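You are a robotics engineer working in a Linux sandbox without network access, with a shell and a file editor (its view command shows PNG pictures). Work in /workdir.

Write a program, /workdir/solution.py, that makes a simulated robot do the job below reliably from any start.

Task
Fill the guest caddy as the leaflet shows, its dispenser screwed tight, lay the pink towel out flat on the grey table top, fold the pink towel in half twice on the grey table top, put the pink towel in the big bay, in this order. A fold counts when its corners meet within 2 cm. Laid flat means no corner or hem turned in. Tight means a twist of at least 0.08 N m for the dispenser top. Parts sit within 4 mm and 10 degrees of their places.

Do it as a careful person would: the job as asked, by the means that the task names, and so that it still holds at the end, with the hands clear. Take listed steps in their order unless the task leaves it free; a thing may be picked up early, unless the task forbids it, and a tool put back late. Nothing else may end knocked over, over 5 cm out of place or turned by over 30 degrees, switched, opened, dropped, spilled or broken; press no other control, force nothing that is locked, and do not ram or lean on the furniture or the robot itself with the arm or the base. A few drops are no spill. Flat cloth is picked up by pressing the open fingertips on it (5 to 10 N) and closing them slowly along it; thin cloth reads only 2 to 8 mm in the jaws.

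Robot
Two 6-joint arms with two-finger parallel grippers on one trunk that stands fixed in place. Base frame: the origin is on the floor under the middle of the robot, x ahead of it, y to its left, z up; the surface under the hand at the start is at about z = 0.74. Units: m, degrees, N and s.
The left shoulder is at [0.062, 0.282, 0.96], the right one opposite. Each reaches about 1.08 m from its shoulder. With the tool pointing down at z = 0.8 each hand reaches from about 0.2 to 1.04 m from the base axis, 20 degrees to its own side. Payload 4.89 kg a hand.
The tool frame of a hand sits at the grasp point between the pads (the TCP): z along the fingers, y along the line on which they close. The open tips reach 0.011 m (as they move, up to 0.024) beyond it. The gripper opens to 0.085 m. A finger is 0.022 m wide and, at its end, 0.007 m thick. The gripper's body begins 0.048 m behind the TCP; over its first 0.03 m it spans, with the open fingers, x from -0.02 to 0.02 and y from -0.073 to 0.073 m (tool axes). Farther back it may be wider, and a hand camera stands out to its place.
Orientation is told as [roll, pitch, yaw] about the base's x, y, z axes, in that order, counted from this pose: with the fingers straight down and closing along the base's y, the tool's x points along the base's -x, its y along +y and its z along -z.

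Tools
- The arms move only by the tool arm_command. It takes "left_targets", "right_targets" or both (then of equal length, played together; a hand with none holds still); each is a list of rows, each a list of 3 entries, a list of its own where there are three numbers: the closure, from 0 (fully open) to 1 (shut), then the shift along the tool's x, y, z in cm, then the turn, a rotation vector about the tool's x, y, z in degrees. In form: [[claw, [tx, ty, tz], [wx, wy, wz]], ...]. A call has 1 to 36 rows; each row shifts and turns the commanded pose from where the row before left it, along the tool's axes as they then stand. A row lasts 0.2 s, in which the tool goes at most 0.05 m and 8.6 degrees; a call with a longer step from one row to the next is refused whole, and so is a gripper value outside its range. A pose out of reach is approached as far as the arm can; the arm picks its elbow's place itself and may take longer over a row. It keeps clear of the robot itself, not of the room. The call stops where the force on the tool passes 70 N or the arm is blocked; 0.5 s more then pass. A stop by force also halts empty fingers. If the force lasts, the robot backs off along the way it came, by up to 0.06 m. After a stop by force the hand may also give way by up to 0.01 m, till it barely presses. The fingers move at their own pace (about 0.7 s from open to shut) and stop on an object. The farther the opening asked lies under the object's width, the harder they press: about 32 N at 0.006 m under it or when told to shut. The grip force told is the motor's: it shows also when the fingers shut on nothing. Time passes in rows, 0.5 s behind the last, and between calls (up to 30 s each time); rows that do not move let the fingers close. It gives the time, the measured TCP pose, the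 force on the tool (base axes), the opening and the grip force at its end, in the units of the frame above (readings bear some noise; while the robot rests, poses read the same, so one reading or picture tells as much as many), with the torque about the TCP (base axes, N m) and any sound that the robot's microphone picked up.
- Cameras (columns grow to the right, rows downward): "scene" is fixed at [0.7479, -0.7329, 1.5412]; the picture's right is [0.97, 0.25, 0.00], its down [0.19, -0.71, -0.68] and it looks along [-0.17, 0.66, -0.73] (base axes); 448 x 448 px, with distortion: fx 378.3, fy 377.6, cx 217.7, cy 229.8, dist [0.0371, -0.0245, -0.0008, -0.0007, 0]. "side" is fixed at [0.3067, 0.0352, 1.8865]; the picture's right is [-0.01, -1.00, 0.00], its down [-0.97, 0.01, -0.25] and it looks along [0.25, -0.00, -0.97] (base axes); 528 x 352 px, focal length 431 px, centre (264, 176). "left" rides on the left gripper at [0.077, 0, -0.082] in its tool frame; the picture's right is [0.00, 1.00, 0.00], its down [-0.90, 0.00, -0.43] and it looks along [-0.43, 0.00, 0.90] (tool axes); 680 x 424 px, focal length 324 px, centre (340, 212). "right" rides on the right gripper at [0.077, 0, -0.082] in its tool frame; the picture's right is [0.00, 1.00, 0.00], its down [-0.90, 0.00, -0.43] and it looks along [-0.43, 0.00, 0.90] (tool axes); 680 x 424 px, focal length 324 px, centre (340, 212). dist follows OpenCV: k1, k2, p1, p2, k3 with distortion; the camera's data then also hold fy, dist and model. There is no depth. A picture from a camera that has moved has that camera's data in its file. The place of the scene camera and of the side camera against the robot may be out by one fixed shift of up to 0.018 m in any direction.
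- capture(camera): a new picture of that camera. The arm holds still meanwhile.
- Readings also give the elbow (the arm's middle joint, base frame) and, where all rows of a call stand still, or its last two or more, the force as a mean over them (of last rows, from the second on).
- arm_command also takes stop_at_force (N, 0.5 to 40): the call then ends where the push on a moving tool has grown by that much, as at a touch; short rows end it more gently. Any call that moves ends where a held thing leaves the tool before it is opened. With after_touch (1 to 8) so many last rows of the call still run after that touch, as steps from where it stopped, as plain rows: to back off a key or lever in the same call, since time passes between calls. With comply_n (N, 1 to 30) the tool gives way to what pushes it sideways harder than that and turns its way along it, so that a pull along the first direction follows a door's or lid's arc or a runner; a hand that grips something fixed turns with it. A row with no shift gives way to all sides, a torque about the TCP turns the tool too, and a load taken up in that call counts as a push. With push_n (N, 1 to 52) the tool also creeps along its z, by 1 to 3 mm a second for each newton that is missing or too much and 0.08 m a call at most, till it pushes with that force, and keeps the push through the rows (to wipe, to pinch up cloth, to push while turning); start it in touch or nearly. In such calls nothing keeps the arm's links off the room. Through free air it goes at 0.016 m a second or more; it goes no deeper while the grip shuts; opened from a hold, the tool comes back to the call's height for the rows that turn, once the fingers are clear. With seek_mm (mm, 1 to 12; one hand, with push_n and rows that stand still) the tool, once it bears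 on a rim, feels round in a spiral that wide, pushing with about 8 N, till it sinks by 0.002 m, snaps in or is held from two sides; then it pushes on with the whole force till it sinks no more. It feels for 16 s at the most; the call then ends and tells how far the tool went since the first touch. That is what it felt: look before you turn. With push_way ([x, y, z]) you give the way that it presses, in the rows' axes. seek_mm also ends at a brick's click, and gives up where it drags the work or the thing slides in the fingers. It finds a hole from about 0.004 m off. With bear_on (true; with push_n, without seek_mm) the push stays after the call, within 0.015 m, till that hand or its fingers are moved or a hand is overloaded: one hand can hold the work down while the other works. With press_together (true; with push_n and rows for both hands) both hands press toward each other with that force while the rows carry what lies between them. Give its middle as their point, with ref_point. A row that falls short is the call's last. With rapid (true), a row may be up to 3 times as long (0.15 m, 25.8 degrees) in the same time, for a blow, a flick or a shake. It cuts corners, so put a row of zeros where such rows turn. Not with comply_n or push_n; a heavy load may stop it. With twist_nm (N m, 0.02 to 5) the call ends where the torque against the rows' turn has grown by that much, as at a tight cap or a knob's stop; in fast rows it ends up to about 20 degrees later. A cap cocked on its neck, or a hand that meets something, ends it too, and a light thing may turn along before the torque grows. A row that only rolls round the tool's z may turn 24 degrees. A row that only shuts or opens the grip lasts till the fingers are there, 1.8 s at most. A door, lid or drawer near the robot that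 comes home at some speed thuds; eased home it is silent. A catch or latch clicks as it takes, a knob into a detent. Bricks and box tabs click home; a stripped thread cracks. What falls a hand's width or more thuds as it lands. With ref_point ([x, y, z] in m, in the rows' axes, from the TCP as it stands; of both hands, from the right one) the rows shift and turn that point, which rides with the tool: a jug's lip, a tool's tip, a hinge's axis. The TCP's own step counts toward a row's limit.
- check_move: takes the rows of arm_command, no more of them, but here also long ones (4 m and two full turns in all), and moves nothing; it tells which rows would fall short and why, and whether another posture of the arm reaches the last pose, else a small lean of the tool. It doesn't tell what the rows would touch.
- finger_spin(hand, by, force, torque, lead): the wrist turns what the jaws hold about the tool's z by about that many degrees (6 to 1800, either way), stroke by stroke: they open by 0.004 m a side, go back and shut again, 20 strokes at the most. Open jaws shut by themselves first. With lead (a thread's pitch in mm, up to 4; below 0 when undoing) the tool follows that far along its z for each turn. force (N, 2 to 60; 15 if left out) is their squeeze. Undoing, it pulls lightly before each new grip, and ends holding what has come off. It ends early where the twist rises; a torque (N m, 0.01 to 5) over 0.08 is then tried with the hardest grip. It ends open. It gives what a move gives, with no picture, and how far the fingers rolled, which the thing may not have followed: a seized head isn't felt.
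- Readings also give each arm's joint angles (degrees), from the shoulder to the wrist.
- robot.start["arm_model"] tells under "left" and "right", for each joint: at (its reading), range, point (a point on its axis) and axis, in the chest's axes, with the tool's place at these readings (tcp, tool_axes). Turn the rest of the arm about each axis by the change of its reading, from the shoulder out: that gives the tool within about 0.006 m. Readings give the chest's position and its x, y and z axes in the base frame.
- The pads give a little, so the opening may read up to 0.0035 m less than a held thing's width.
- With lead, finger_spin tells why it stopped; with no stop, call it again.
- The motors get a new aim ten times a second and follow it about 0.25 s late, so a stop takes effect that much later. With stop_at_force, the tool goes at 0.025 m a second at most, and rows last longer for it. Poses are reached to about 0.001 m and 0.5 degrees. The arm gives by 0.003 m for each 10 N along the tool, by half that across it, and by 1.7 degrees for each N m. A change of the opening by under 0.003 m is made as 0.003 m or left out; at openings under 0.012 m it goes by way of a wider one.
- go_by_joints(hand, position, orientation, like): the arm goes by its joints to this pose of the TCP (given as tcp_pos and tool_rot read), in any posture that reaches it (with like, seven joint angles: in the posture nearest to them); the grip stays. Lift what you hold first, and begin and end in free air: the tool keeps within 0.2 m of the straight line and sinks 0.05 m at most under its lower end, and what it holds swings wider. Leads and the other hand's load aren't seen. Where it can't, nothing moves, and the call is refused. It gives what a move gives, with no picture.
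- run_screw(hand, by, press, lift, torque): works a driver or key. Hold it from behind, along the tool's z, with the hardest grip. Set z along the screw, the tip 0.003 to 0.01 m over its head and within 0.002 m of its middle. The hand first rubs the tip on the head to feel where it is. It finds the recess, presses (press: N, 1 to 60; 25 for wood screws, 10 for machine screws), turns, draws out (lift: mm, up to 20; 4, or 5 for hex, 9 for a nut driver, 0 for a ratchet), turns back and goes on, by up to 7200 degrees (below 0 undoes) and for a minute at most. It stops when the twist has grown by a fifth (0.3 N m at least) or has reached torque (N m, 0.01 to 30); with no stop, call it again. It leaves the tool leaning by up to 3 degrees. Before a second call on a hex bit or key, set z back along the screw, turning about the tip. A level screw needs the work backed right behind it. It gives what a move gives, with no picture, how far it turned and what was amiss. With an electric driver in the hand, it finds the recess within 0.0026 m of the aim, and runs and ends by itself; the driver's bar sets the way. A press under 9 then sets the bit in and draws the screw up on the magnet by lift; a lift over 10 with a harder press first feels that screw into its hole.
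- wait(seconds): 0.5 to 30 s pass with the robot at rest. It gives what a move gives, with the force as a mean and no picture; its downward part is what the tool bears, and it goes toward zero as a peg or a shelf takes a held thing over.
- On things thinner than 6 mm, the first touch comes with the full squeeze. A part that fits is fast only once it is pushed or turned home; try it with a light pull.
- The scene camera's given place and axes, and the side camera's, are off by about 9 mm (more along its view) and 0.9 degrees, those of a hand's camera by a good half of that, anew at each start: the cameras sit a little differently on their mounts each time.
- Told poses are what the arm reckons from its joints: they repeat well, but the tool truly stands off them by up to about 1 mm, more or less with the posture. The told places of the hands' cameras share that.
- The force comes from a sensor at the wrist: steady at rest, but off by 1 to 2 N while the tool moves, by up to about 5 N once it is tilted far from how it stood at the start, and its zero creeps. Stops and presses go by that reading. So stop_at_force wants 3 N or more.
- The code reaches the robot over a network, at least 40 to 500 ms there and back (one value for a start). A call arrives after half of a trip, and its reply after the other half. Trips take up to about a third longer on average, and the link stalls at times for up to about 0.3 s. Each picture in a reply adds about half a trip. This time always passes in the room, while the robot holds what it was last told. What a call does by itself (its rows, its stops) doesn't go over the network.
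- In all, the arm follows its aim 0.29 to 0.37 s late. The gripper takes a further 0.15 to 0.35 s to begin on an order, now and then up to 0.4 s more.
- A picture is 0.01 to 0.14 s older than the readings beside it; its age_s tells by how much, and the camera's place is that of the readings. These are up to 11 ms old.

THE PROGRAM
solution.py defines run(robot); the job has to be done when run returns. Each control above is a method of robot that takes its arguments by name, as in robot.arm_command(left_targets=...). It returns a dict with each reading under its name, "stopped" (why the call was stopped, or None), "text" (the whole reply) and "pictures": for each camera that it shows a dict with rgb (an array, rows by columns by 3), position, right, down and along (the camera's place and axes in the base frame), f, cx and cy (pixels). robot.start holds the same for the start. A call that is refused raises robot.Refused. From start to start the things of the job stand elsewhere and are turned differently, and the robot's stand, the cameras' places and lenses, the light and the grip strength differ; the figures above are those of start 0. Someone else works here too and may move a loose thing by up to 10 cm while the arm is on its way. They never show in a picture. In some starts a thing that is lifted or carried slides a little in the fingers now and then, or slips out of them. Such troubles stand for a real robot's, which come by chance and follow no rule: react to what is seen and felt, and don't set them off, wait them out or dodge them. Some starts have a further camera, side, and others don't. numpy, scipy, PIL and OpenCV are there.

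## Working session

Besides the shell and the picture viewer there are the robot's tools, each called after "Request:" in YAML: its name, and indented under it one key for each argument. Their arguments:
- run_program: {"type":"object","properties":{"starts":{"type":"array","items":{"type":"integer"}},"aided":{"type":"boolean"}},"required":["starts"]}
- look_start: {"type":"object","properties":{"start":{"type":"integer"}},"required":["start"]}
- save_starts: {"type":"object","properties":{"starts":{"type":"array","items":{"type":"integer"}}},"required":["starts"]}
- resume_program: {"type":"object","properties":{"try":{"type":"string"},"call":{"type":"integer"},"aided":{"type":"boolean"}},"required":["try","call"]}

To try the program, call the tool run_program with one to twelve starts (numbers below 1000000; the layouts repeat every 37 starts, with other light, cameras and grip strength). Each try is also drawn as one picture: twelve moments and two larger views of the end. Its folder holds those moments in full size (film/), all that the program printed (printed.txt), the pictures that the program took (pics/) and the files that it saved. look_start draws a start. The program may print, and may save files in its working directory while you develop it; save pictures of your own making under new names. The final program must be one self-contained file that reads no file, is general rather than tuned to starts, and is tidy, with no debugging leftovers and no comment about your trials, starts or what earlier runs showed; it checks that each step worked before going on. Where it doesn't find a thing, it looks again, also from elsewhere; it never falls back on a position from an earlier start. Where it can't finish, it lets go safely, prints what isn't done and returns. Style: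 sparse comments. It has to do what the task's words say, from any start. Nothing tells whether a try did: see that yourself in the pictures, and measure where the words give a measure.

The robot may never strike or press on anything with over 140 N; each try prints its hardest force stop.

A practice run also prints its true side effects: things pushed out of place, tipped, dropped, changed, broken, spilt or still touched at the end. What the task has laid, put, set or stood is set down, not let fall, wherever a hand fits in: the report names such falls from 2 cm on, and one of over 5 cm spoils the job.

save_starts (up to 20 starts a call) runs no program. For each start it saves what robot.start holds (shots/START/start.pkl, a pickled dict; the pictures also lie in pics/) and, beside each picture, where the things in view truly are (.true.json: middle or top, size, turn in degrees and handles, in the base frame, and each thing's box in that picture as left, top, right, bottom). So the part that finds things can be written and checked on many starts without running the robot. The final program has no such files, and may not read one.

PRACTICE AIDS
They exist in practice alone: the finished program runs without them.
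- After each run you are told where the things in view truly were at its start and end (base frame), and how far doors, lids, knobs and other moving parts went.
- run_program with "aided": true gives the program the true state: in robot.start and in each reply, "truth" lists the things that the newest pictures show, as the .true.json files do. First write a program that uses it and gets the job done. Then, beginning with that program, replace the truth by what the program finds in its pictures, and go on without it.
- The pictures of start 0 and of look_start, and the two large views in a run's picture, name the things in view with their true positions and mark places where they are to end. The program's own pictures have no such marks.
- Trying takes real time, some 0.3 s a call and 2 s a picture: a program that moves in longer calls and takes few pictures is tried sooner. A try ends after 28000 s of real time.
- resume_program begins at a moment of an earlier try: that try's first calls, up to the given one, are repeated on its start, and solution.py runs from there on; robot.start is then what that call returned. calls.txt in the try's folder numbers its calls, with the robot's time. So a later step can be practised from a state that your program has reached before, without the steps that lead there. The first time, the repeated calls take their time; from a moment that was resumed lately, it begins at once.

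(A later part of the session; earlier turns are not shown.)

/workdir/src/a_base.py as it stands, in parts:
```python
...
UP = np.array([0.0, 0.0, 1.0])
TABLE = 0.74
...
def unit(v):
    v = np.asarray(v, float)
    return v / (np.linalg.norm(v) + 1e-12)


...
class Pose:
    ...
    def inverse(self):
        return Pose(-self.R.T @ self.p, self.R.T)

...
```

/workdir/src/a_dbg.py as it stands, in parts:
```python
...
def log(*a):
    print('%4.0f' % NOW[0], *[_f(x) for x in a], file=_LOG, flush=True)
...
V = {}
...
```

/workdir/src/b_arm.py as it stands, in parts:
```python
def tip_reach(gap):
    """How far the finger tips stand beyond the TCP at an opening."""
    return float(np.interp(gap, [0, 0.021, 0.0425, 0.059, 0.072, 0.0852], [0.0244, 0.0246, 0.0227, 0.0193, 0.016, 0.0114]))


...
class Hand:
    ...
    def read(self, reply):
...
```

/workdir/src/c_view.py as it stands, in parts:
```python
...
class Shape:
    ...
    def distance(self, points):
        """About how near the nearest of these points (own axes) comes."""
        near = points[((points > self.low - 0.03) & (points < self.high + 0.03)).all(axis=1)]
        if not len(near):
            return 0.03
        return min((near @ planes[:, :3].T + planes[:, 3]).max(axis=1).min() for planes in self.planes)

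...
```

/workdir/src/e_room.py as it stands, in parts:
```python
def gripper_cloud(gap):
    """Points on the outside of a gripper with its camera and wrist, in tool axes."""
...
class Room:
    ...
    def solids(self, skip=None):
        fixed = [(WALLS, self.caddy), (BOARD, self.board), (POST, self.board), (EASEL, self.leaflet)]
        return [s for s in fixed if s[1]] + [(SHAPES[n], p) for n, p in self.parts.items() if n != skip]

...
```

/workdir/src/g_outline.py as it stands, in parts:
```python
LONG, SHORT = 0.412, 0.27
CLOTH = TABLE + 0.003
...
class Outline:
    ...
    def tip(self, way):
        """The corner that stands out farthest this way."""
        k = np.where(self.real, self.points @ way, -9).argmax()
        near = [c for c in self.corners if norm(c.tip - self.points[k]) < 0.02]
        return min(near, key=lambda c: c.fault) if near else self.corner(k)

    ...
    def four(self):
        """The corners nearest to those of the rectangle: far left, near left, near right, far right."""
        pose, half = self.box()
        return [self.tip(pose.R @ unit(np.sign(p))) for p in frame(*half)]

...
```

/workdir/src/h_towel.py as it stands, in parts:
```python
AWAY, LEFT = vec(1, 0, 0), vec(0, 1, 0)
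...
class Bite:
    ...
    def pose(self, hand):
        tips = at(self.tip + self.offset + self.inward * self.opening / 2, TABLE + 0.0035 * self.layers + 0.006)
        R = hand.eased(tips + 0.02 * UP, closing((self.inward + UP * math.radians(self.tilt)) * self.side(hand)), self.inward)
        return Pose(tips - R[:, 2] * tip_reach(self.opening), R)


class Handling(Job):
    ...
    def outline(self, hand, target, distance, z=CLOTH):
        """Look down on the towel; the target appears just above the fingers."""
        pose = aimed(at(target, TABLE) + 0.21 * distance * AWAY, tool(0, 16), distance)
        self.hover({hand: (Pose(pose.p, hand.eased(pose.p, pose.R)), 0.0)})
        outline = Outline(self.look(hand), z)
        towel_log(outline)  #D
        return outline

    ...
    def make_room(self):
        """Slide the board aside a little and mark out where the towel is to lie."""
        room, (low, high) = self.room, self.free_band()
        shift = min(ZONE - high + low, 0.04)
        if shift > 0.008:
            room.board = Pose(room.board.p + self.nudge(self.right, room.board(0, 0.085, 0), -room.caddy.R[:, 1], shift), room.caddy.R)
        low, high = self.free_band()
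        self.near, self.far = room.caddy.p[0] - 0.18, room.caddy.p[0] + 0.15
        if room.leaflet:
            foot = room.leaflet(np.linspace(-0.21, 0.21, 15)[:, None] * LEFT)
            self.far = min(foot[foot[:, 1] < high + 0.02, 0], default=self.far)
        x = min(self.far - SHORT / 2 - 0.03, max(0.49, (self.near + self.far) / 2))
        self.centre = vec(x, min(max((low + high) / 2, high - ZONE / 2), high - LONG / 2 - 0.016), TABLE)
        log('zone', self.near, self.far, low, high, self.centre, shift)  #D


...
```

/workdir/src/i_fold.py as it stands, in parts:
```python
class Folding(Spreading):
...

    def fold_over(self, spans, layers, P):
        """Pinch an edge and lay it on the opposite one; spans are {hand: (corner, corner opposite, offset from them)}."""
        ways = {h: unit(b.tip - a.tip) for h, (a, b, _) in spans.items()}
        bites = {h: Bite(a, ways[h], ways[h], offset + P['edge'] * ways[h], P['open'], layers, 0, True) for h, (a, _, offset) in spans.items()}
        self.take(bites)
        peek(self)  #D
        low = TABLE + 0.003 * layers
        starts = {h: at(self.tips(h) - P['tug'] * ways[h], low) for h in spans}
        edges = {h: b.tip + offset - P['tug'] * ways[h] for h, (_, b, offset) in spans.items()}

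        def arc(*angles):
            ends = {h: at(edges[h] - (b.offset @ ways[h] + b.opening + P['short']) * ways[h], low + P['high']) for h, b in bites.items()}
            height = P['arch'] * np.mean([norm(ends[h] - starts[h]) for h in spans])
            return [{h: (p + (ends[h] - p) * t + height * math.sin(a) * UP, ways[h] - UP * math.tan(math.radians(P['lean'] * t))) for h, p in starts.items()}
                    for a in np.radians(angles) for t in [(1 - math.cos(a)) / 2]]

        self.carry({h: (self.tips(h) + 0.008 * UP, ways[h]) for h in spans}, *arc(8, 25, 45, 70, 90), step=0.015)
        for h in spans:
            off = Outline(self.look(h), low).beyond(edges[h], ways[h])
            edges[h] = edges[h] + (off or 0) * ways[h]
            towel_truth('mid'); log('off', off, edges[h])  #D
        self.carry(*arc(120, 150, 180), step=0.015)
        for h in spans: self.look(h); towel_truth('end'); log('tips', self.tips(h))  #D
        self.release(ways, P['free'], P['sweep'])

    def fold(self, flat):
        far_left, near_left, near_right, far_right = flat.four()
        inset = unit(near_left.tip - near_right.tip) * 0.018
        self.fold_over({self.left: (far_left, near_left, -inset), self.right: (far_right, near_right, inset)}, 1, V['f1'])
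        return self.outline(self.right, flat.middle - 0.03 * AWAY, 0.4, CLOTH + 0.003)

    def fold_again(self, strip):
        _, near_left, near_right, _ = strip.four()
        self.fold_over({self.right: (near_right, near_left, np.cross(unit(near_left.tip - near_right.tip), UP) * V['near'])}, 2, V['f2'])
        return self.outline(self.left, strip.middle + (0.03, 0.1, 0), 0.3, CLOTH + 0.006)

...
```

```bash
cd /workdir; cat src/g_outline.py src/e_room.py
```

```text
LONG, SHORT = 0.412, 0.27
CLOTH = TABLE + 0.003


class Corner:
    def __init__(self, tip, inward, fault):
        self.tip, self.inward, self.fault = tip, inward, fault


class Outline:
    """The towel's border in one picture, taken to lie on the level z."""

    def __init__(self, view, z=CLOTH):
        self.view = view
        mask = np.uint8(view.colour('pink') * view.clear > 0.5)
        mask = cv2.medianBlur(cv2.morphologyEx(mask, cv2.MORPH_CLOSE, np.ones((3, 3), np.uint8)), 3)
        blobs = [b for b in cv2.findContours(mask, cv2.RETR_EXTERNAL, cv2.CHAIN_APPROX_NONE)[0] if cv2.contourArea(b) > 1500]
        if not blobs:
            raise Failed('the towel is not to be seen')
        loop = view.ground(gaussian_filter1d(max(blobs, key=cv2.contourArea)[:, 0].astype(float), 1.2, axis=0, mode='wrap'), z)
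        area = np.cross(loop, np.roll(loop, -1, axis=0))[:, 2].sum() / 2
        self.points = resample(loop if area > 0 else loop[::-1], 0.002)[0]
        self.share, self.middle = abs(area) / (LONG * SHORT), self.points.mean(axis=0)
        self.real = sample(cv2.erode(view.clear, np.ones((7, 7), np.uint8)), view.project(self.points)) > 0.9
        self.whole = self.real.mean() > 0.98
        behind, ahead = (np.roll(self.points, n, axis=0) - self.points for n in (10, -10))
        inner = np.degrees(np.arctan2(np.cross(ahead, behind)[:, 2], (ahead * behind).sum(axis=1))) % 360
        sharpest = (inner < 135) & (inner == minimum_filter1d(inner, 21, mode='wrap'))
        self.corners = [self.corner(k) for k in np.flatnonzero(sharpest & (minimum_filter1d(self.real, 15, mode='wrap') > 0))]

    def corner(self, k):
        """The corner at a border point; its fault tells how unlike a corner of the hem it looks."""
        lines, crooked = [], 0
        for s in (1, -1):
            arm = self.points.take(k + s * np.arange(3, 20), axis=0, mode='wrap')
            middle = arm.mean(axis=0)
            _, sizes, axes = np.linalg.svd(arm - middle)
            lines.append((middle, axes[0] * np.sign(axes[0] @ (arm[-1] - arm[0]))))
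            crooked += sizes[1] / 4
        (p, a), (q, b) = lines
        meet = p + a * np.linalg.lstsq(np.c_[a, -b], q - p, rcond=None)[0][0]
        blunt = norm(meet - self.points[k])
        inward = unit(np.cross(UP, a - b) + a + b)
        return Corner(meet if blunt < 0.005 else self.points[k], inward, abs(angle(a, b) - 90) / 20 + blunt / 0.006 + crooked / 0.002)

    def awkwardness(self, corner, way):
        """Low for a clean corner that stands out from the heap, if possible this way."""
        return corner.fault + angle(corner.inward, self.middle - corner.tip) / 45 - (corner.tip - self.middle) @ way / 0.08

    def tip(self, way):
        """The corner that stands out farthest this way."""
        k = np.where(self.real, self.points @ way, -9).argmax()
        near = [c for c in self.corners if norm(c.tip - self.points[k]) < 0.02]
        return min(near, key=lambda c: c.fault) if near else self.corner(k)

    def seam(self, start, way):
        """How clearly an edge runs on over the cloth from a place, about this way."""
        along, across = np.arange(0.012, 0.075, 0.002)[:, None, None], np.arange(-0.012, 0.0121, 0.001)[:, None]
        best = 0
        for turn in range(-14, 15, 2):
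            d = rz(turn) @ way
            light = sample(self.view.light, self.view.project(start + along * d + across * np.cross(UP, d)))
            sharp = light - gaussian_filter1d(light, 3, axis=1)
            best = max(best, np.abs(np.median(sharp, axis=0))[5:-5].max())
        return best

    def right_flap_on_top(self):
        """Of the towel doubled along its diagonal, which flap lies uppermost."""
        right, left = self.tip(heading(-25)), self.tip(heading(25))
        between = self.points[(self.points[:, 1] > right.tip[1]) & (self.points[:, 1] < left.tip[1]) & self.real
                              & (self.points[:, 0] > min(left.tip[0], right.tip[0]) - 0.09)]
        if len(between) < 15:
            return True
        notch = between[((between - right.tip) @ np.cross(left.tip - right.tip, UP)).argmin()]
        return self.seam(notch, unit(notch - right.tip)) > self.seam(notch, unit(notch - left.tip))

    def beyond(self, place, way):
        """How far the border that faces this way lies beyond a place, or None."""
        facing = np.cross(np.roll(self.points, -3, axis=0) - np.roll(self.points, 3, axis=0), UP) @ way > 0.0105
        offsets = self.points - at(place, self.middle[2])
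        near = self.real & facing & (np.abs(offsets @ way) < 0.035) & (np.abs(offsets @ np.cross(UP, way)) < 0.04)
        return np.median(offsets[near] @ way) if near.sum() > 6 else None

    def box(self):
        """The enclosing rectangle: its pose, with x away from the robot, and its half sizes."""
        centre, size, turn = cv2.minAreaRect(np.float32(self.points[:, :2]))
        yaw = wrap(turn, 90)
        return Pose(at(centre, self.middle[2]), rz(yaw)), vec(*size[::1 if round((turn - yaw) / 90) % 2 == 0 else -1]) / 2

    def four(self):
        """The corners nearest to those of the rectangle: far left, near left, near right, far right."""
        pose, half = self.box()
        return [self.tip(pose.R @ unit(np.sign(p))) for p in frame(*half)]

    def is_flat(self):
        corners = self.four()
        tips = np.array([c.tip for c in corners])
        sides = np.linalg.norm(tips - np.roll(tips, -1, axis=0), axis=1) / (SHORT, LONG, SHORT, LONG)
        return (self.whole and (np.abs(sides - 1) < 0.045).all() and max(c.fault for c in corners) < 2.2 and self.share > 0.99)


def gripper_cloud(gap):
    """Points on the outside of a gripper with its camera and wrist, in tool axes."""
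    tip, y = tip_reach(gap), gap / 2
    heights = vec(0, 6, 13, 21, 29, 37, 44, 51, 60) / 1000
    outer = y + np.interp(heights, [0, 0.018, 0.037, 0.048], [0.0075, 0.011, 0.02, 0.033])
    points = [(x * (1 + 6 * h), s * b, tip - h) for h, o in zip(heights, outer) for b in (y, (y + o) / 2, o)
              for x in (-0.011, 0, 0.011) for s in (-1, 1)]
    points += [(x, b, -0.048) for x in (-0.02, 0, 0.02) for b in np.linspace(-y - 0.03, y + 0.03, 9)]
    points += [(x, b, z) for x in (-0.02, 0.02) for b in (-0.07, 0.07) for z in (-0.062, -0.08)]
    points += [(x, b, z) for x in (0.055, 0.08, 0.105) for b in (-0.025, 0, 0.025) for z in (-0.068, -0.105)]
    return np.vstack([points] + [ring(r, z, n=14) for r, z in ((0.04, -0.078), (0.045, -0.12), (0.05, -0.17), (0.06, -0.24))])


class Room:
    """What is known to stand on the table."""

    def __init__(self):
        self.caddy = self.board = self.leaflet = None
        self.parts = {}
        self.cells = lattice((0.1, -1.0), (1.1, 0.6), 0.005)
        self.cloth = np.zeros(self.cells.shape[:2], np.float32)

    def map_cloth(self, views):
        self.cloth[:] = 0
        for colour, top in (('pink', 0.04), ('blue', 0.11)):
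            mask = np.uint8(colour_map(views, colour, self.cells, TABLE + 0.012) > 0.45)
            inside = cv2.distanceTransform(mask, cv2.DIST_L2, 3) * 0.005
            self.cloth = np.maximum(self.cloth, np.minimum(top, inside * (0.4 + 8 * top)))

    def solids(self, skip=None):
        fixed = [(WALLS, self.caddy), (BOARD, self.board), (POST, self.board), (EASEL, self.leaflet)]
        return [s for s in fixed if s[1]] + [(SHAPES[n], p) for n, p in self.parts.items() if n != skip]

    def near(self, name, p):
        """The things close to p that may hide the part there."""
        return [(s, q) for s, q in self.solids(name) if s not in (EASEL, BOARD) and s.distance(q.inverse()(p[None])) < 0.029]

    def clearance(self, points, skip=None):
        """The least distance of the points from anything; cloth counts as soft."""
        heap = sample(self.cloth, ((points[:, :2] - self.cells[0, 0]) / 0.005)[:, ::-1])
        soft = np.where(heap > 0.003, 0.006 + 0.25 * (points[:, 2] - TABLE - heap), 1)
        soft = np.maximum(soft, points[:, 2] - TABLE - heap)
        return min([points[:, 2].min() - TABLE, soft.min()]
                   + [shape.distance(pose.inverse()(points)) for shape, pose in self.solids(skip)])

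    def goal(self, name):
        """Where a part belongs."""
        if name in WELL_X:
            return self.caddy @ Pose([WELL_X[name], WELL_Y, FLOOR])
        under, height = SEATS[name]
        return Pose(at(self.parts[under].p, TABLE + FLOOR + height), rz(self.parts[under].yaw) if name == 'soap' else np.eye(3))

    def in_bay(self, name):
        p = self.caddy.inverse()(self.parts[name](0, 0, MIDDLE[name]))
        return abs(p[0]) < 0.125 and abs(p[1] - BAY_Y) < 0.09


SEATS = {'pump': ('bottle', 0.085), 'lid': ('jar', 0.0526), 'soap': ('holder', 0.003)}
SAME_AFTER = {'bottle': 90, 'pump': 45, 'jar': 30, 'lid': 30, 'holder': 180, 'soap': 180}
# Where the jaws may close: middle, bearings of the closing line, width, how far the tips may pass the middle, cost.
ROUND, SQUARE, ACROSS, ALONG = range(0, 360, 15), range(0, 360, 90), (90, 270), (0, 180)
GRIPS = {
    'bottle': [((0, 0, 0.058), SQUARE, 0.05, (0.016, 0.006), 0), ((0, 0, 0.042), SQUARE, 0.05, (0.014,), 0.1),
               ((0, 0, 0.0865), ROUND, 0.0238, (0.004,), 2)],
    'pump': [((0, 0, 0.0083), ROUND, 0.0318, (0.009, 0.005), 0), ((0, 0, 0.037), ROUND, 0.0192, (0.005,), 2.5)],
    'jar': [((0, 0, 0.04), ROUND, 0.054, (0.012, 0), 0)],
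    'lid': [((0, 0, 0.021), ROUND, 0.0146, (0.0045,), 0)],
    'holder': [((x, 0, 0.016), ACROSS, 0.0556, (0.009, 0.0035), 40 * abs(x)) for x in (0, -0.012, 0.012, -0.024, 0.024)]
              + [((0, y, 0.016), ACROSS, 0.003, (0.007,), 3) for y in (-0.0263, 0.0263)],
    'soap': [((x, 0, 0.02), ACROSS, 0.0428, (0.011, 0.004, -0.002), 40 * abs(x)) for x in (0, -0.01, 0.01, -0.02, 0.02)]
            + [((0, 0, 0.02), ALONG, 0.0706, (0.011,), 2)],
}


class Grasp:
    """A hold on a part (the tool in the part's axes), and where the part is to go in it."""

    def __init__(self, hold, width, cost):
        self.hold, self.width, self.cost = hold, width, cost
        self.opening = self.goal = None


def grasps(hand, name, pose):
    back = pose.inverse()
    for middle, bearings, width, depths, cost in GRIPS[name]:
        for y in (pose.R @ heading(b) for b in bearings):
            if abs(y[2]) > 0.55:
                continue
            for lean in (0, -12, 12, -25, 25, -38, 38, -48, 48):
                z = rot(y * lean) @ unit(y * y[2] - UP)
                R = np.c_[np.cross(y, z), y, z]
                turned = abs(wrap(yaw_of(R) - hand.swing(pose.p) / 2))
                for k, depth in enumerate(depths):
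                    hold = back @ Pose(pose(middle) + z * (depth - tip_reach(width)), R)
                    yield Grasp(hold, width, cost + 0.5 * k + 0.025 * angle(z, -UP) + 2 * abs(y[2]) + (turned / 130) ** 2)


def tightness(clearance, enough):
    return 3 * max(0, 1 - clearance / enough) ** 2 + 20 * (clearance < 0.0005)


def plan_grasp(room, hand, other, name, goals, avoid=()):
    """The best hold that takes the part from where it is to one of the goals (pose, cost)."""
    pose, shape = room.parts[name], SHAPES[name]
    best, least = None, 30
    for g in sorted(grasps(hand, name, pose), key=lambda g: g.cost):
        if g.cost + min(extra for _, extra in goals) >= least:
            break
        start = pose @ g.hold
        options = []
        for goal, extra in goals:
            end = goal @ g.hold
            lean = angle(end.R[:, 2], -UP)
            if lean < 60:
                options.append((extra + 0.015 * lean + abs(wrap(yaw_of(end.R) - yaw_of(start.R))) / 300
                                + (wrap(yaw_of(end.R) - hand.swing(end.p) / 2) / 130) ** 2, goal))
        options.sort(key=lambda o: o[0])
        cost = g.cost + sum(3 for a in avoid if angle(a.hold.R[:, 1], g.hold.R[:, 1]) % 160 < 20)
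        if not options or cost + options[0][0] >= least:
            continue
        fits = []
        for spare in (0.016, 0.009):
            opening = min(max(g.width + spare, 0.02), 0.085)
            cloud = gripper_cloud(opening)
            own = shape.distance(g.hold(cloud))
            around = min(room.clearance(start(cloud), name), room.clearance(start(gripper_cloud(g.width)), name))
            fits.append((tightness(around, 0.007) + tightness(own, 0.003) + 60 * (0.016 - spare), opening))
        extra, g.opening = min(fits)
        cost += extra
        if cost + options[0][0] >= least or not (hand.reaches(start) and hand.reaches(start + 0.1 * UP)):
            continue
        for extra, goal in options:
            end = goal @ g.hold
            if cost + extra >= least:
                break
            extra += tightness(min(room.clearance(end(gripper_cloud(g.width + w)), name) for w in (0, 0.008)), 0.003)
            apart = norm((end(0, 0, -0.24) - other)[:2]) > 0.24
            if cost + extra < least and apart and hand.reaches(end) and hand.reaches(end + 0.08 * UP):
                best, least, g.goal = g, cost + extra, goal
    if best:
        best.cost = least
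    return best
```

```bash
cd /workdir; cat src/f_job.py
```

```text
ORDER = ('bottle', 'pump', 'jar', 'lid', 'holder', 'soap')
SURE = {'bottle': 0.42, 'pump': 0.4, 'jar': 0.55, 'lid': 0.42, 'holder': 0.5, 'soap': 0.55}
FLAT = (1e-5, 1e-3, 1e-3)


def aimed(target, R, distance):
    """The tool pose with these axes whose camera looks at the target."""
    return Pose(target - R @ CAMERA(0, 0, distance), R)


class Job:
    """Looking and moving, for all the steps."""

    def __init__(self, robot):
        self.robot, self.body, self.room = robot, Body(robot), Room()
        self.hands = self.left, self.right = self.body.left, self.body.right
        keep_start(robot)  #D

    def look(self, hand):
        reply = self.robot.capture(camera=hand.side)
        keep(self, hand, reply)  #D
        return View(reply['pictures'][hand.side], hand.mount, hand.pose, hand.gap)

    def other(self, hand):
        return self.left if hand is self.right else self.right

    def rest(self, hand):
        """Where a hand waits while the other one works."""
        y = self.room.caddy.p[1] + (0.22 if hand is self.left else -0.72)
        return Pose([max(self.room.caddy.p[0] - 0.03, 0.45), y, 1.02], tool())

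    def route(self, hand, goal, claw=None):
        """Way points up, across and down to a pose, as low as is safe."""
        cloud, skip = gripper_cloud(max(hand.gap, 0.0852 * (1 - (hand.claw if claw is None else claw)))), None
        if hand.held:
            skip, grip = hand.held
            cloud = np.vstack([cloud, grip(SHAPES[skip].points[::2])])
        steps = hand.sweep(hand.pose, goal, np.linspace(0, 1, 13))
        far = norm((goal.p - hand.p)[:2]) > 0.12
        for level in np.arange(min(hand.p[2], goal.p[2]), 1.2, 0.015):
            way = [Pose(at(q.p, max(q.p[2], level)), q.R) for q in steps]
            if all(self.room.clearance(q(cloud), skip) > 0.014 and (not far or q(cloud)[:, 2].min() > TABLE + 0.07) for q in way[1:-1]):
                break
        return [(q.p, q.R, claw) for q in (way[0], way[4], way[8], way[12], goal)]

    def move(self, goals):
        """Take one or both hands to poses; an idle hand that is not at its rest goes there."""
        for hand in (self.left, self.right):
            if hand not in goals and norm(hand.p - self.rest(hand).p) > 0.02 and not hand.held:
                goals[hand] = (self.rest(hand), 0.0)
        stop = self.body.play({hand: self.route(hand, *goal) for hand, goal in goals.items()})
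        if stop:
            raise Failed(f'the arm stopped on its way ({stop})')

    def view(self, hand, target, distance=0.24, yaw=0.0):
        for pitch, more in ((10, 0), (22, 0), (-8, 0), (25, 0.08), (38, 0.08), (-22, 0.05)):
            pose = aimed(target, tool(yaw, pitch), distance + more)
            if hand.reaches(pose) and self.room.clearance(pose(gripper_cloud(0.085))) > 0.02:
                self.move({hand: (pose, 0.0)})
                return self.look(hand)
        return None

    def survey(self):
        """Find the caddy, the board and the leaflet, and fit each camera's mount on the first two."""
        room, hands = self.room, (self.left, self.right)
        views = {h: [] for h in hands}
        for x in (0.5, 0.62, 0.42):
            self.body.play({h: [(at(h.p, 1.1),), (vec(x, y, 1.14), tool(0, 18), 0.0)] for h, y in zip(hands, (0.25, -0.35))})
            for h in hands:
                views[h].append(self.look(h))
            room.caddy = find_slab(views[self.left], CADDY, (0.15, -0.1), (0.9, 0.6))
            room.board = find_slab(views[self.right], BOARD, (0.15, -0.8), (0.9, -0.05))
            if room.caddy and room.board:
                break
        else:
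            raise Failed('the caddy or the board is not to be seen')
        for yaw, ahead in ((65, 0.03), (0, 0.12), (-65, 0.03)):
            R = tool(yaw, 14)
            self.body.play({h: [(q.p, q.R)] for h, q in ((self.left, aimed(room.caddy(ahead, 0, 0) + heading(yaw) * 0.02, R, 0.42)),
                                                         (self.right, aimed(room.board(ahead, 0, 0), R, 0.42)))})
            for h in hands:
                views[h].append(self.look(h))
        room.caddy, room.board = (fit(shape, pose, views[h], (20, 12, 6, 4, 3, 2, 2), (0.01, 0.01) + FLAT + (3,), mount=h.mount)
                                  for h, shape, pose in zip(hands, (CADDY, BOARD), (room.caddy, room.board)))
        for h in hands:
            h.mount['known'] = True
            for v in views[h]:
                v.update()
        middle = (room.caddy.p + room.board.p)[:2] / 2
        room.leaflet = find_leaflet([views[h][k] for h in hands for k in (0, -2)], middle + (0.15, -0.1), middle + (0.35, 0.17))
        room.map_cloth(views[self.right] + views[self.left][:1])
        log('survey', room.caddy.p, room.caddy.yaw, support(CADDY, room.caddy, views[self.left]), room.board.p, support(BOARD, room.board, views[self.right]), room.leaflet and room.leaflet.p, [(h.mount['fix'].p * 1000).round(1).tolist() for h in hands])  #D
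        return views[self.right]

    def search(self, name, views, around, radius):
        """Find a part anywhere within the radius; returns whether it was found."""
        room, shape = self.room, SHAPES[name]
        cells = lattice(around[:2] - radius, around[:2] + radius, 0.004)
        heat = cv2.GaussianBlur(colour_map(views, shape.colour, cells, TABLE + (0.05 if name == 'jar' else 0.025)), (0, 0), 2.5 if name == 'pump' else 4)
        places = np.dstack([cells, np.zeros_like(heat)])
        heat[places[..., 0] < min(room.caddy.p[0], room.board.p[0]) - 0.21] = 0
        if room.leaflet:
            behind = room.leaflet.inverse()(places)
            heat[(behind[..., 0] > -0.01) & (np.abs(behind[..., 1]) < 0.22)] = 0
        taken = [(n, p(0, 0, MIDDLE[n])) for n, p in room.parts.items() if n != name]
        for _, p in taken:
            heat[np.linalg.norm(cells - p[:2], axis=2) < 0.028] = 0
        found = []
        for spot in peaks(heat, cells, 0.045, 0.08, 4 if name == 'soap' else 7):
            near = best_views(views, at(spot, TABLE + 0.02), 3)
            found += [(score, pose, near) for score, pose in guesses(name, spot, near)]
        best = (SURE[name], None)
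        for _, pose, near in sorted(found, key=lambda f: -f[0])[:5]:
            pose = fit(shape, pose, near, (7, 5, 3, 2), (0.01, 0.01, 0.005, 8, 8, 10))
            score = support(shape, pose, near)
            if score > best[0] and all(norm((pose(0, 0, MIDDLE[name]) - p)[:2]) > 0.025 for _, p in taken):
                best = (score, pose)
        if best[1]:
            room.parts[name] = best[1]
        log('search', name, best[0], best[1] and err(name, best[1]))  #D
        return best[1] is not None

    def refit(self, name, views, loose=(0.005, 0.005, 0.003, 4, 4, 6)):
        """Check a part's known pose against new pictures; returns whether they bear it out."""
        shape, old = SHAPES[name], self.room.parts[name]
        others = self.room.near(name, old(0, 0, MIDDLE[name]))
        pose = fit(shape, old, views, (8, 5, 3, 2), loose, others)
        score = min(support(shape, pose, [v], others) for v in views[-1:])
        log('refit', name, len(views), score, err(name, pose))  #D
        if score < 0.75 * SURE[name]:
            return False
        self.room.parts[name] = pose
        return True

    def track_caddy(self, view):
        room = self.room
        others = [(SHAPES[n], p) for n, p in room.parts.items() if norm(p.p - room.caddy.p) < 0.25]
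        pose = fit(CADDY, room.caddy, [view], (6, 4, 2), (0.003, 0.003) + FLAT + (1,), others)
        log('caddy', (pose.p - room.caddy.p)[:2] * 1000, pose.yaw, support(CADDY, pose, [view], others), err('caddy', pose))  #D
        room.caddy = pose


class Filling(Job):
    def fill(self):
        views = self.survey()
        for name in ('lid', 'soap', 'jar', 'holder', 'bottle', 'pump'):
            self.search(name, views, self.room.board.p, 0.34)
        for name in ORDER:
            self.install(name)

    def install(self, name):
        self.tried = []
        for _ in range(8):
            try:
                if self.advance(name):
                    return
            except Failed as trouble:
                print(f'{name}: {trouble}')
                log('FAILED', name, trouble)  #D
                self.back_off()
        raise Failed(f'the {name} could not be fitted')

    def back_off(self):
        for hand in (self.left, self.right):
            if hand.held:
                raise Failed('still holding')
            if hand.p[2] < 0.9:
                self.body.go(hand, (hand.p - 0.06 * hand.R[:, 2],), (at(hand.p - 0.06 * hand.R[:, 2], 0.93),))

    def advance(self, name):
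        """Bring a part one carry nearer to its place; returns whether it is there."""
        room = self.room
        hand, views = self.sight(name)
        pose = room.parts[name]
        stage = room.caddy(0, BAY_Y - 0.015, FLOOR)
        upright = [rz(room.caddy.yaw + a) for a in range(0, 360, SAME_AFTER[name])]
        goals = []
        if hand is self.left and (name == 'pump' or pose.tilt < 30):
            home = room.goal(name)
            goals += [(Pose(home.p, home.R @ rz(a)), 0) for a in range(0, 360, SAME_AFTER[name])]
        elif name != 'pump':
            goals += [(Pose(stage, R), 0) for R in upright]
        if pose.tilt > 30 and (hand is self.right or not room.in_bay(name)):
            for spin in (0, 180) if name == 'pump' else range(0, 360, 90):
                R = rz(room.caddy.yaw) @ rot([-103 if name == 'pump' else -90, 0, 0]) @ rz(spin)
                p = room.caddy(-0.03, BAY_Y, FLOOR) - R[:, 2] * (0 if name == 'pump' else MIDDLE[name])
                goals.append((Pose(at(p, stage[2] - (SHAPES[name].points @ R[2]).min()), R), 3))
        grasp = self.pick(hand, name, goals, views)
        final = hand is self.left and norm(grasp.goal.p - room.goal(name).p) < 0.02
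        self.put(hand, name, grasp, final)
        if final and name == 'pump':
            self.screw()
        return final and self.confirm(name)

    def hand_for(self, name):
        p = self.room.parts[name].p
        return self.left if p[1] > self.room.caddy.p[1] - 0.14 else self.right

    def sight(self, name):
        """Look at a part from close by; returns the hand that is to take it, and its pictures."""
        room = self.room
        if name in room.parts:
            hand, spot = self.hand_for(name), room.parts[name](0, 0, MIDDLE[name])
            views = [self.view(hand, spot)]
            if views[0] and self.refit(name, views):
                return hand, views
            views = [v for v in views + [self.view(hand, spot, 0.36, a) for a in (40, -40)] if v]
            if self.search(name, views, spot, 0.2) and hand is self.hand_for(name):
                return hand, best_views(views, room.parts[name].p, 2)
        raise Failed('it is not to be seen')

    def pick(self, hand, name, goals, views):
        room, shape = self.room, SHAPES[name]
        for _ in range(3):
            before = room.parts[name]
            grasp = plan_grasp(room, hand, self.rest(self.other(hand)).p, name, goals, self.tried)
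            if not grasp:
                raise Failed('no way to take it')
            start = before @ grasp.hold
            log('plan', name, hand.side, grasp.cost, 'w', grasp.width, grasp.opening, 'yaw', round(yaw_of(start.R)), 'lean', round(angle(start.R[:, 2], -UP)), 'goal tilt', round(grasp.goal.tilt))  #D
            back = tip_reach(grasp.opening) - start.inverse()(before(shape.points))[:, 2].min() + 0.025
            self.move({hand: (start + -min(back, 0.09) * start.R[:, 2], claw_for(grasp.opening))})
            views = views[-1:] + [self.look(hand)]
            if not self.refit(name, views):
                raise Failed('it is no longer there')
            if norm((room.parts[name] @ grasp.hold).p - start.p) < 0.006:
                break
        start = room.parts[name] @ grasp.hold
        z = start.R[:, 2]
        above = start.p - z * ((start.p - hand.p) @ z - 0.005)
        stop = self.body.go(hand, (above, start.R), (start.p,), step=0.005, stop_at_force=6)
        show(self.body, 'down', hand, start.p)  #D
        if stop and (start.p - hand.p) @ z > 0.005:
            self.tried.append(grasp)
            raise Failed('the fingers met something on the way down')
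        self.body.go(hand, (None, None, 1.0))
        show(self.body, 'shut', hand)  #D
        if not -0.005 < hand.gap - grasp.width < 0.005:
            self.tried.append(grasp)
            self.body.go(hand, (None, None, claw_for(grasp.opening)))
            raise Failed('the grip missed')
        grip = hand.pose.inverse() @ room.parts[name]
        hand.held = (name, grip + (0, (grasp.hold.inverse().p - grip.p)[1], 0))
        return grasp

    def feel_grip(self, hand, width):
        if hand.gap < width - 0.008:
            name, grip = hand.held
            self.room.parts[name], hand.held = hand.pose @ grip, None
            raise Failed('it slipped from the fingers')

    def put(self, hand, name, grasp, final):
        room, shape = self.room, SHAPES[name]
        goal = grasp.goal
        depth = {'pump': 0.068, 'lid': 0.008, 'soap': 0.02}.get(name, 0.01) if final else 0.003
        self.body.go(hand, (hand.p + 0.025 * UP,), step=0.02)
        show(self.body, 'lifted', hand)  #D
        self.feel_grip(hand, grasp.width)
        try:
            self.move({hand: (goal @ hand.held[1].inverse() + (depth + 0.025) * UP,)})
        finally:
            self.feel_grip(hand, grasp.width)
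        view = self.look(hand)
        carried = fit(shape, hand.pose @ hand.held[1], [view], (10, 6, 4, 2), (0.003, 0.0005, 0.002, 0.7, 4, 0.7), axes=hand.R)
        log('in hand', name, support(shape, carried, [view]), (hand.pose.inverse()(carried(0, 0, MIDDLE[name])) - hand.held[1](0, 0, MIDDLE[name])) * 1000, rotvec(hand.R.T @ carried.R @ hand.held[1].R.T).round(1), err(name, carried))  #D
        room.parts[name] = carried
        hand.held = (name, hand.pose.inverse() @ carried)
        if final:
            was = room.goal(name)
            self.track_caddy(view)
            if name in SEATS:
                self.refit(SEATS[name][0], [view], (0.002, 0.002, 0.0003, 0.3, 0.3, 2))
            goal = room.goal(name) @ was.inverse() @ goal
        end = goal @ hand.held[1].inverse()
        self.body.go(hand, (end.p + (depth + 0.006) * UP, end.R), step=0.02)
        sink = 0.008 if name == 'pump' and final else 0.002
        way = [(end.p + h * UP, end.R) for h in np.r_[np.arange(depth + 0.002, 0.008, -0.004), np.arange(0.006, -sink - 0.001, -0.002)]]
        self.body.go(hand, *way, stop_at_force=4)
        show(self.body, 'put ' + name, hand, end.p)  #D
        room.parts[name] = hand.pose @ hand.held[1]
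        if hand.p[2] - end.p[2] > 0.005 and final:
            self.body.go(hand, (None,), push_n=8, seek_mm=5)
            show(self.body, 'seek', hand, end.p); log(self.body.reply['text'][:300])  #D
        room.parts[name], hand.held = hand.pose @ hand.held[1], None
        self.body.go(hand, (None, None, claw_for(max(grasp.width + 0.01, 0.02))))
        self.body.go(hand, (hand.p - 0.05 * hand.R[:, 2],), step=0.025)

    def screw(self):
        hand, room = self.left, self.room
        for k in range(3):
            pose = room.parts['pump']
            view = self.view(hand, pose(0, 0, 0.01), 0.2)
            self.refit('pump', [view], (0.002, 0.002, 0.003, 3, 3, 10))
            pose = room.parts['pump']
            yaw = min((wrap(pose.yaw + a) for a in (0, 180)), key=lambda y: -y if y < 150 else 999)
            p = at(room.parts['bottle'].p, pose.p[2] + 0.002 + tip_reach(0.032))
            self.move({hand: (Pose(p + 0.05 * UP, tool(yaw)), claw_for(0.05))})
            self.body.go(hand, (p, tool(yaw)), step=0.005, stop_at_force=6)
            self.body.go(hand, (None, None, 1.0))
            show(self.body, 'regrip', hand, p)  #D
            for j in range(int((yaw + 170) // 60)):
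                reply = self.body.call('arm_command', left_targets=[[1.0, [0, 0, 0], [0, 0, 10]]] * 6, push_n=4, twist_nm=0.15)
                show(self.body, 'twist', hand); log('   ', hand.torque, hand.q, reply['text'][:200] if j == 0 or reply['stopped'] else '')  #D
                if reply['stopped']:
                    break
            turned = yaw_of(hand.R) - yaw
            room.parts['pump'] = Pose(pose.p, rz(turned) @ pose.R)
            self.body.go(hand, (None, None, claw_for(0.05)))
            self.body.go(hand, (hand.p + 0.06 * UP,))
            if reply['stopped']:
                break

    def confirm(self, name):
        view = self.view(self.left, self.room.parts[name](0, 0, MIDDLE[name]), 0.22)
        self.track_caddy(view)
        self.refit(name, [view], (0.003, 0.003, 0.002, 3, 3, 4))
        pose, goal = self.room.parts[name], self.room.goal(name)
        log('confirm', name, (pose.p - goal.p) * 1000, pose.tilt, pose.yaw, TRUTH.get(NAMES[name]))  #D
        return True
```

```bash
cd /workdir; cat tools/mock.py /tmp/m2.py tools/tv.py tools/pinches.py; cat src/d_models.py
```

```text
exec(open('/workdir/tools/dev.py').read()); exec(open('/workdir/src/x_towel.py').read())
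from tr import truth
class Mock:
    class Refused(Exception): pass
    def __init__(self,s):
        self.start=pickle.load(open(f'shots/{s}/start.pkl','rb')); self.H={k:Hand(k,self.start) for k in('left','right')}; self.t=0; self.polys=[]; self.n=0
    def reply(self):
        r=dict(self.start); r.update(stopped=None,time_s=self.t,text='')
        for k,h in self.H.items():
            e=Rotation.from_matrix(h.R@DOWN).as_euler('xyz',degrees=True)
            r[k+'_tcp_pos']=h.p.tolist(); r[k+'_tool_rot']=e.tolist(); r[k+'_finger_gap']=max(0.008,0.0852*(1-h.claw))
        return r
    def arm_command(self,left_targets=None,right_targets=None,**o):
        self.n+=1; n=len(left_targets or right_targets); assert 1<=n<=36; self.t+=0.2*n+0.9; bad=set()
        for i in range(n):
            if 'after_touch' in o and i<n-1 and norm(self.H['left'].p-self.H['right'].p)>self.lengths[0]: continue
            for k,rows in(('left',left_targets),('right',right_targets)):
                if not rows: continue
                c,t,w=rows[i]; h=self.H[k]; assert norm(t)<=(15 if 'rapid' in o else 5) and norm(w)<=8.6 and 0<=c<=1
                h.p=h.p+h.R@vec(*t)/100; h.R=h.R@rot(w); h.claw=c
                if not h.reaches(h.pose): bad.add((k,'reach',tuple(h.p.round(2).tolist()),round(yaw_of(h.R))))
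                if h.pose(0,0,tip_reach(0.0852*(1-c)))[2]<TABLE+0.002: bad.add((k,'table'))
            for z in(0,-0.12,-0.24):
                d=norm(self.H['left'].pose(0,0,z)-self.H['right'].pose(0,0,z))
                if d<0.19: bad.add(('close',round(d,2)))
        if 'after_touch' in o: self.lengths.pop(0)
        if bad: print('  call',self.n,sorted(bad,key=str)[:3],len(bad))
        return self.reply()
    def poly(self):
        import traceback
        names=[f.name for f in traceback.extract_stack()]
        for n in names[::-1]:
            if n in self.polys:
                p=self.polys[n]; return p.pop(0) if len(p)>1 else p[0]
    def capture(self,camera):
        if camera=='scene': return {}
        h=self.H[camera]; im=np.full((424,680,3),150,np.uint8); cam=h.pose@CAMERA
        q=(np.array([at(p,CLOTH) for p in self.poly()])-cam.p)@cam.R; uv=q[:,:2]/q[:,2:]*323.7+[339.5,211.5]
        cv2.fillPoly(im,[(uv*8).astype(np.int32)],(235,150,130),cv2.LINE_AA,3)
        return {'pictures':{camera:dict(rgb=im,f=323.7,cx=340,cy=212)}}
def keep(*a): pass
def keep_start(*a): pass
import io,contextlib
for s,f in eval(sys.argv[1]):
    r=Mock(s); J=Whole(r); T=truth(s); room=J.room; k=f
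    variant(k)
    room.caddy=Pose(at(T['guest caddy']['centre'],.74)); t=T['guest set board']; room.board=Pose(at(t['centre'],.74),rz(wrap(t['yaw']+90,180)))
    t=T['caddy leaflet']; room.leaflet=Pose(at(t['centre'],.74),rz(t['yaw']+90))@Pose([-.0965,0,0])
    for h in(J.left,J.right): h.mount['known']=True
    J.ease_caddy(); J.make_room(); print('start',s,J.centre.round(3),round(J.near,3),round(J.far,3),np.round(J.free_band(),3)); c=J.centre; st=min(J.far-0.035,c[0]+0.15); P=lambda *a:[c[:2]+p for p in a]
    flat=P((0.135,0.206),(-0.135,0.206),(-0.135,-0.206),(0.135,-0.206)); strip=P((-0.135,0.206),(0,0.2),(0,-0.2),(-0.135,-0.206))
    r.polys=dict(spread=[P((0.1,0.1),(0.1,-0.02),(-0.05,-0.1),(-0.1,0),(0,0.1)),P((0.135,0.206),(-0.05,0.2),(-0.135,0.1),(-0.135,-0.206),(0.135,-0.206)) if f%2 else P((-0.135,0.206),(0.05,0.2),(0.135,0.1),(0.135,-0.206),(-0.135,-0.206)),flat],
      trail=[P((0,-0.06),(0.08,0.02),(0.05,0.4),(-0.05,0.4),(-0.08,0.02))],
      take_flap=[[(st-0.07,c[1]-0.08),(st-0.25,c[1]-0.23),(st-0.25,c[1]+0.23),(st-0.07,c[1]+0.08),(st-0.13,c[1])]],
      fold_over=[flat],fold=[strip],fold_again=[P((-0.135,0.206),(0,0.2),(0,0),(-0.135,0))],stow=[P((0.135,0.5),(0,0.5),(0,0.3),(0.135,0.3))])
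    Outline.right_flap_on_top=lambda s: f%3==0
    r.lengths=[0.46,0.35,0.35,0.35,0.35]
    J.stow(J.fold_again(J.fold(J.spread()))); print('  time',r.t,'calls',r.n,len(r.polys))
src=open('/workdir/tools/mock.py').read()
src=src.replace("def keep(*a): pass","""def keep(*a): pass
import traceback
_ap=Body.apart
def ap(self,poses):
    d=_ap(self,poses)
    if d<0.015:
        a,b=(h.balls(poses.get(h,h.pose)) for h in (self.left,self.right))
        D=(np.linalg.norm(a[:,None,:3]-b[:,:3],axis=2)-a[:,3:]-b[:,3]); i=np.unravel_index(D.argmin(),D.shape)
        print('apart %.3f'%d,i,[(poses.get(h,h.pose).p.round(2).tolist(),round(yaw_of(poses.get(h,h.pose).R)),round(angle(poses.get(h,h.pose).R[:,2],-UP))) for h in (self.left,self.right)],[f.name for f in traceback.extract_stack()[-7:-2]])
    return max(d,0.02)
Body.apart=ap
""")
exec(src)
import sys
__name__='x'; exec(open('/workdir/tools/t_outline.py').read())
ims=[];lab=[]
for a in sys.argv[3:]:
    run,_,sel=a.partition(':'); V=views8(run)
    V=[v for v in V if (v.tag in eval('['+sel+']') if sel else v.tag>=8)]
    for v in V:
        try: im=draw_outline(v,Outline(v))
        except Failed: im=bgr(v.raw)
        ims.append(im); lab.append('%s %d'%(run[9:],v.tag))
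montage(ims,int(sys.argv[1]),'v/m.png',float(sys.argv[2]),lab)
import sys,re,glob
for f in sorted(glob.glob(f'/workdir/runs/{sys.argv[1]}_*/log.txt')):
    L=open(f).read().split('\n'); out=[]
    for l in L:
        m=re.search(r'pinch ([lr]) off \[\s*(\S+)\s+(\S+)\s+(\S+?)\s*\].* gap (\S+)',l)
        if m: out.append(m[1]+':'+(m[5] if float(m[4])<50 else 'air'))
        m=re.search(r'(diagonal|edge length) (\S+)',l)
        if m: out.append('(%s %s)'%(m[1][0],m[2]))
        if 'FAILED' in l: out.append('X')
    print(f.split('/')[-2][4:],re.findall(r"'(?:edge|open)': ([\d.]+)",L[0]),' '.join(out))


# Models stand on z = 0 with their long side along x. The pump's z = 0 is its collar's lower edge, x its spout.
WELL_Y, FLOOR = 0.0967, 0.006
WELL_X = {'bottle': 0.0944, 'jar': 0.0141, 'holder': -0.0769}
BAY_Y = -0.0442


def block(hx, hy, low, high, r=0.0, bevel=0.0, y=0.0):
    levels = [(low, bevel), (low + 0.3 * bevel, 0.3 * bevel), (low + bevel, 0),
              (high - bevel, 0), (high - 0.3 * bevel, 0.3 * bevel), (high, bevel)]
    return [frame(hx - d, hy - d, z, r and max(r - d, 0.0005), y=y) for z, d in (levels if bevel else levels[::5])]


def rod(radius, low, high, x=0.0, y=0.0, n=28):
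    return [ring(radius, z, x, y, n) for z in (low, high)]


CADDY = Shape('wood', [block(0.13, 0.0958, 0, 0.0293, y=-0.0442), block(0.13, 0.046, 0, 0.0153, y=0.094)],
              [(frame(0.1235, 0.0893, 0.0293, y=-0.0442), 0),
               (frame(0.0265, 0.0265, 0.0153, x=WELL_X['bottle'], y=WELL_Y), 0),
               (ring(0.0285, 0.0153, WELL_X['jar'], WELL_Y), 0),
               (frame(0.0435, 0.0295, 0.0153, x=WELL_X['holder'], y=WELL_Y), 0)], 0.008)
WALLS = Shape('wood', [block(0.13, 0.046, 0, 0.0153, y=0.094), block(0.13, 0.14, 0, FLOOR)]
              + [block(0.13, 0.0035, 0, 0.0293, y=y) for y in (-0.1365, 0.0481)]
              + [[p + (x, 0, 0) for p in block(0.0035, 0.0958, 0, 0.0293, y=-0.0442)] for x in (-0.1265, 0.1265)])
EASEL = Shape('metal', [[np.array([(x, y, z) for y in (-0.21, 0.21) for x, z in ((0, 0), (0.153, 0.265), (0.2, 0))])]])
BOARD = Shape('board', [block(0.16, 0.085, 0, 0.0085)], spacing=0.006)
POST = Shape('board', [rod(0.011, 0, 0.085, 0.1, 0.045, 12)])
SPOUT = [p @ rot([0, 90, 0]).T + [0, 0, 0.0377] for p in rod(0.0031, 0.005, 0.032, n=10)]
SHAPES = {
    'bottle': Shape('green', [block(0.025, 0.025, 0, 0.0797, 0.005, 0.005), rod(0.0119, 0.078, 0.091)],
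                    [(ring(0.0119, 0.091), -1), (ring(0.0085, 0.091), 1)], trust=0.7),
    'pump': Shape('metal', [rod(0.0159, 0, 0.0167, n=20), rod(0.0041, 0.016, 0.032, n=10), rod(0.0096, 0.0315, 0.0428, n=16),
                            SPOUT, rod(0.0028, -0.0607, 0.001, n=10)], spacing=0.0025),
    'jar': Shape('green', [rod(0.027, 0, 0.06)], [(ring(0.027, 0.06), -1), (ring(0.0234, 0.06), 1)], trust=0.7),
    'lid': Shape('wood', [rod(0.0269, 0.0074, 0.0134), rod(0.0073, 0.0124, 0.029, n=16), rod(0.022, 0, 0.008)],
                 [(ring(0.025, 0.0134), 0), (ring(0.0058, 0.029), 0)]),
    'holder': Shape('green', [block(0.0418, 0.0278, 0, 0.022, 0.0074)], [(frame(0.0388, 0.0248, 0.022, 0.0045), 1)]),
    'soap': Shape('yellow', [block(0.0353, 0.0214, 0, 0.03, 0.006, 0.005)]),
}
# The ways a part may lie: its turn from upright, and the yaw after which it looks the same.
RESTS = {
    'bottle': [((0, 0, 0), 90), ((0, 90, 0), 360)],
    'pump': [((103, 0, 0), 360), ((-103, 0, 0), 360)],
    'jar': [((0, 0, 0), 1), ((0, 90, 0), 360)],
    'lid': [((0, 0, 0), 1)],
    'holder': [((0, 0, 0), 180)],
    'soap': [((0, 0, 0), 180), ((90, 0, 0), 180)],
}
```

```bash
cd /workdir; python - <<'E'
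import re
p='src/i_fold.py'; s=open(p).read()
s=s.replace("def fold_over(self, spans, layers, P):","def fold_over(self, spans, layers, tug, P):").replace("P['tug']","tug")
s=s.replace("""        self.fold_over({self.left: (far_left, near_left, -inset), self.right: (far_right, near_right, inset)}, 1, V['f1'])
        return self.outline(self.right, flat.middle - 0.03 * AWAY, 0.4, CLOTH + 0.003)
""","""        tug = max(0.01, max(far_left.tip[0], far_right.tip[0]) + 0.088 - self.far)
        log('tug', tug)  #D
        self.fold_over({self.left: (near_left, far_left, -inset), self.right: (near_right, far_right, inset)}, 1, tug, V['f1'])
        return self.outline(self.right, flat.middle + (0.08 - tug) * AWAY, 0.4, CLOTH + 0.003)
""")
s=s.replace("""        _, near_left, near_right, _ = strip.four()
        self.fold_over({self.right: (near_right, near_left, np.cross(unit(near_left.tip - near_right.tip), UP) * V['near'])}, 2, V['f2'])
""","""        left, _, _, right = strip.four()
        self.fold_over({self.right: (right, left, np.cross(UP, unit(left.tip - right.tip)) * V['near'])}, 2, 0.012, V['f2'])
""")
open(p,'w').write(s)
p='src/h_towel.py'; s=open(p).read()
s=s.replace("x = min(self.far - SHORT / 2 - 0.03, max(0.49, (self.near + self.far) / 2))","x = min(self.far - SHORT / 2 - 0.03, max(0.47, self.near + SHORT / 2 + 0.03, self.far - SHORT / 2 - 0.12))")
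open(p,'w').write(s)
p='tools/mock.py'; s=open(p).read()
s=s.replace("strip=P((-0.135,0.206),(0,0.2),(0,-0.2),(-0.135,-0.206))","g=max(0.01,c[0]+0.135+0.088-J.far); strip=P((0.135-g,0.206),(-g,0.2),(-g,-0.2),(0.135-g,-0.206))")
s=s.replace("fold_again=[P((-0.135,0.206),(0,0.2),(0,0),(-0.135,0))]","fold_again=[P((0.135-g,0.206),(-g,0.2),(-g,0),(0.135-g,0))]")
s=s.replace("""                if h.pose(0,0,tip_reach(0.0852*(1-c)))[2]<TABLE+0.002: bad.add((k,'table'))
""","""                if h.pose(0,0,tip_reach(0.0852*(1-c)))[2]<TABLE+0.002: bad.add((k,'table'))
                cl=h.pose(gripper_cloud(max(0.008,0.0852*(1-c))))
                for nm,(sh,po) in zip(('walls','board','post','easel'),room.solids()):
                    d=sh.distance(po.inverse()(cl))
                    if d<0.004 and not(nm=='board' and d>-0.01): bad.add((k,nm,round(float(d),3)))
""")
open(p,'w').write(s)
E
timeout 550 python /tmp/m2.py "[(9,0),(28,1),(14,2),(16,3),(3,4),(0,5),(15,6)]" 2>&1 | tail -70
```

```text
  call 3 [('left', 'walls', -0.001), ('left', 'walls', -0.002), ('left', 'walls', -0.003)] 4
  call 4 [('left', 'walls', -0.001)] 1
start 9 [ 0.388 -0.16   0.74 ] 0.215 0.553 [-0.395  0.075]
  call 23 [('left', 'walls', 0.001), ('left', 'walls', 0.002), ('left', 'walls', 0.003)] 3
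  call 25 [('left', 'walls', -0.001), ('left', 'walls', -0.003)] 2
  call 29 [('left', 'walls', -0.002), ('left', 'walls', -0.003)] 2
  call 30 [('left', 'walls', -0.003)] 1
  call 31 [('left', 'walls', -0.001), ('left', 'walls', -0.002), ('left', 'walls', -0.003)] 5
  time 230.09999999999997 calls 77 7
Traceback (most recent call last):
  File "/tmp/m2.py", line 14, in <module>
    exec(src)
    ~~~~^^^^^
  File "<string>", line 62, in <module>
KeyError: 'guest set board'
```

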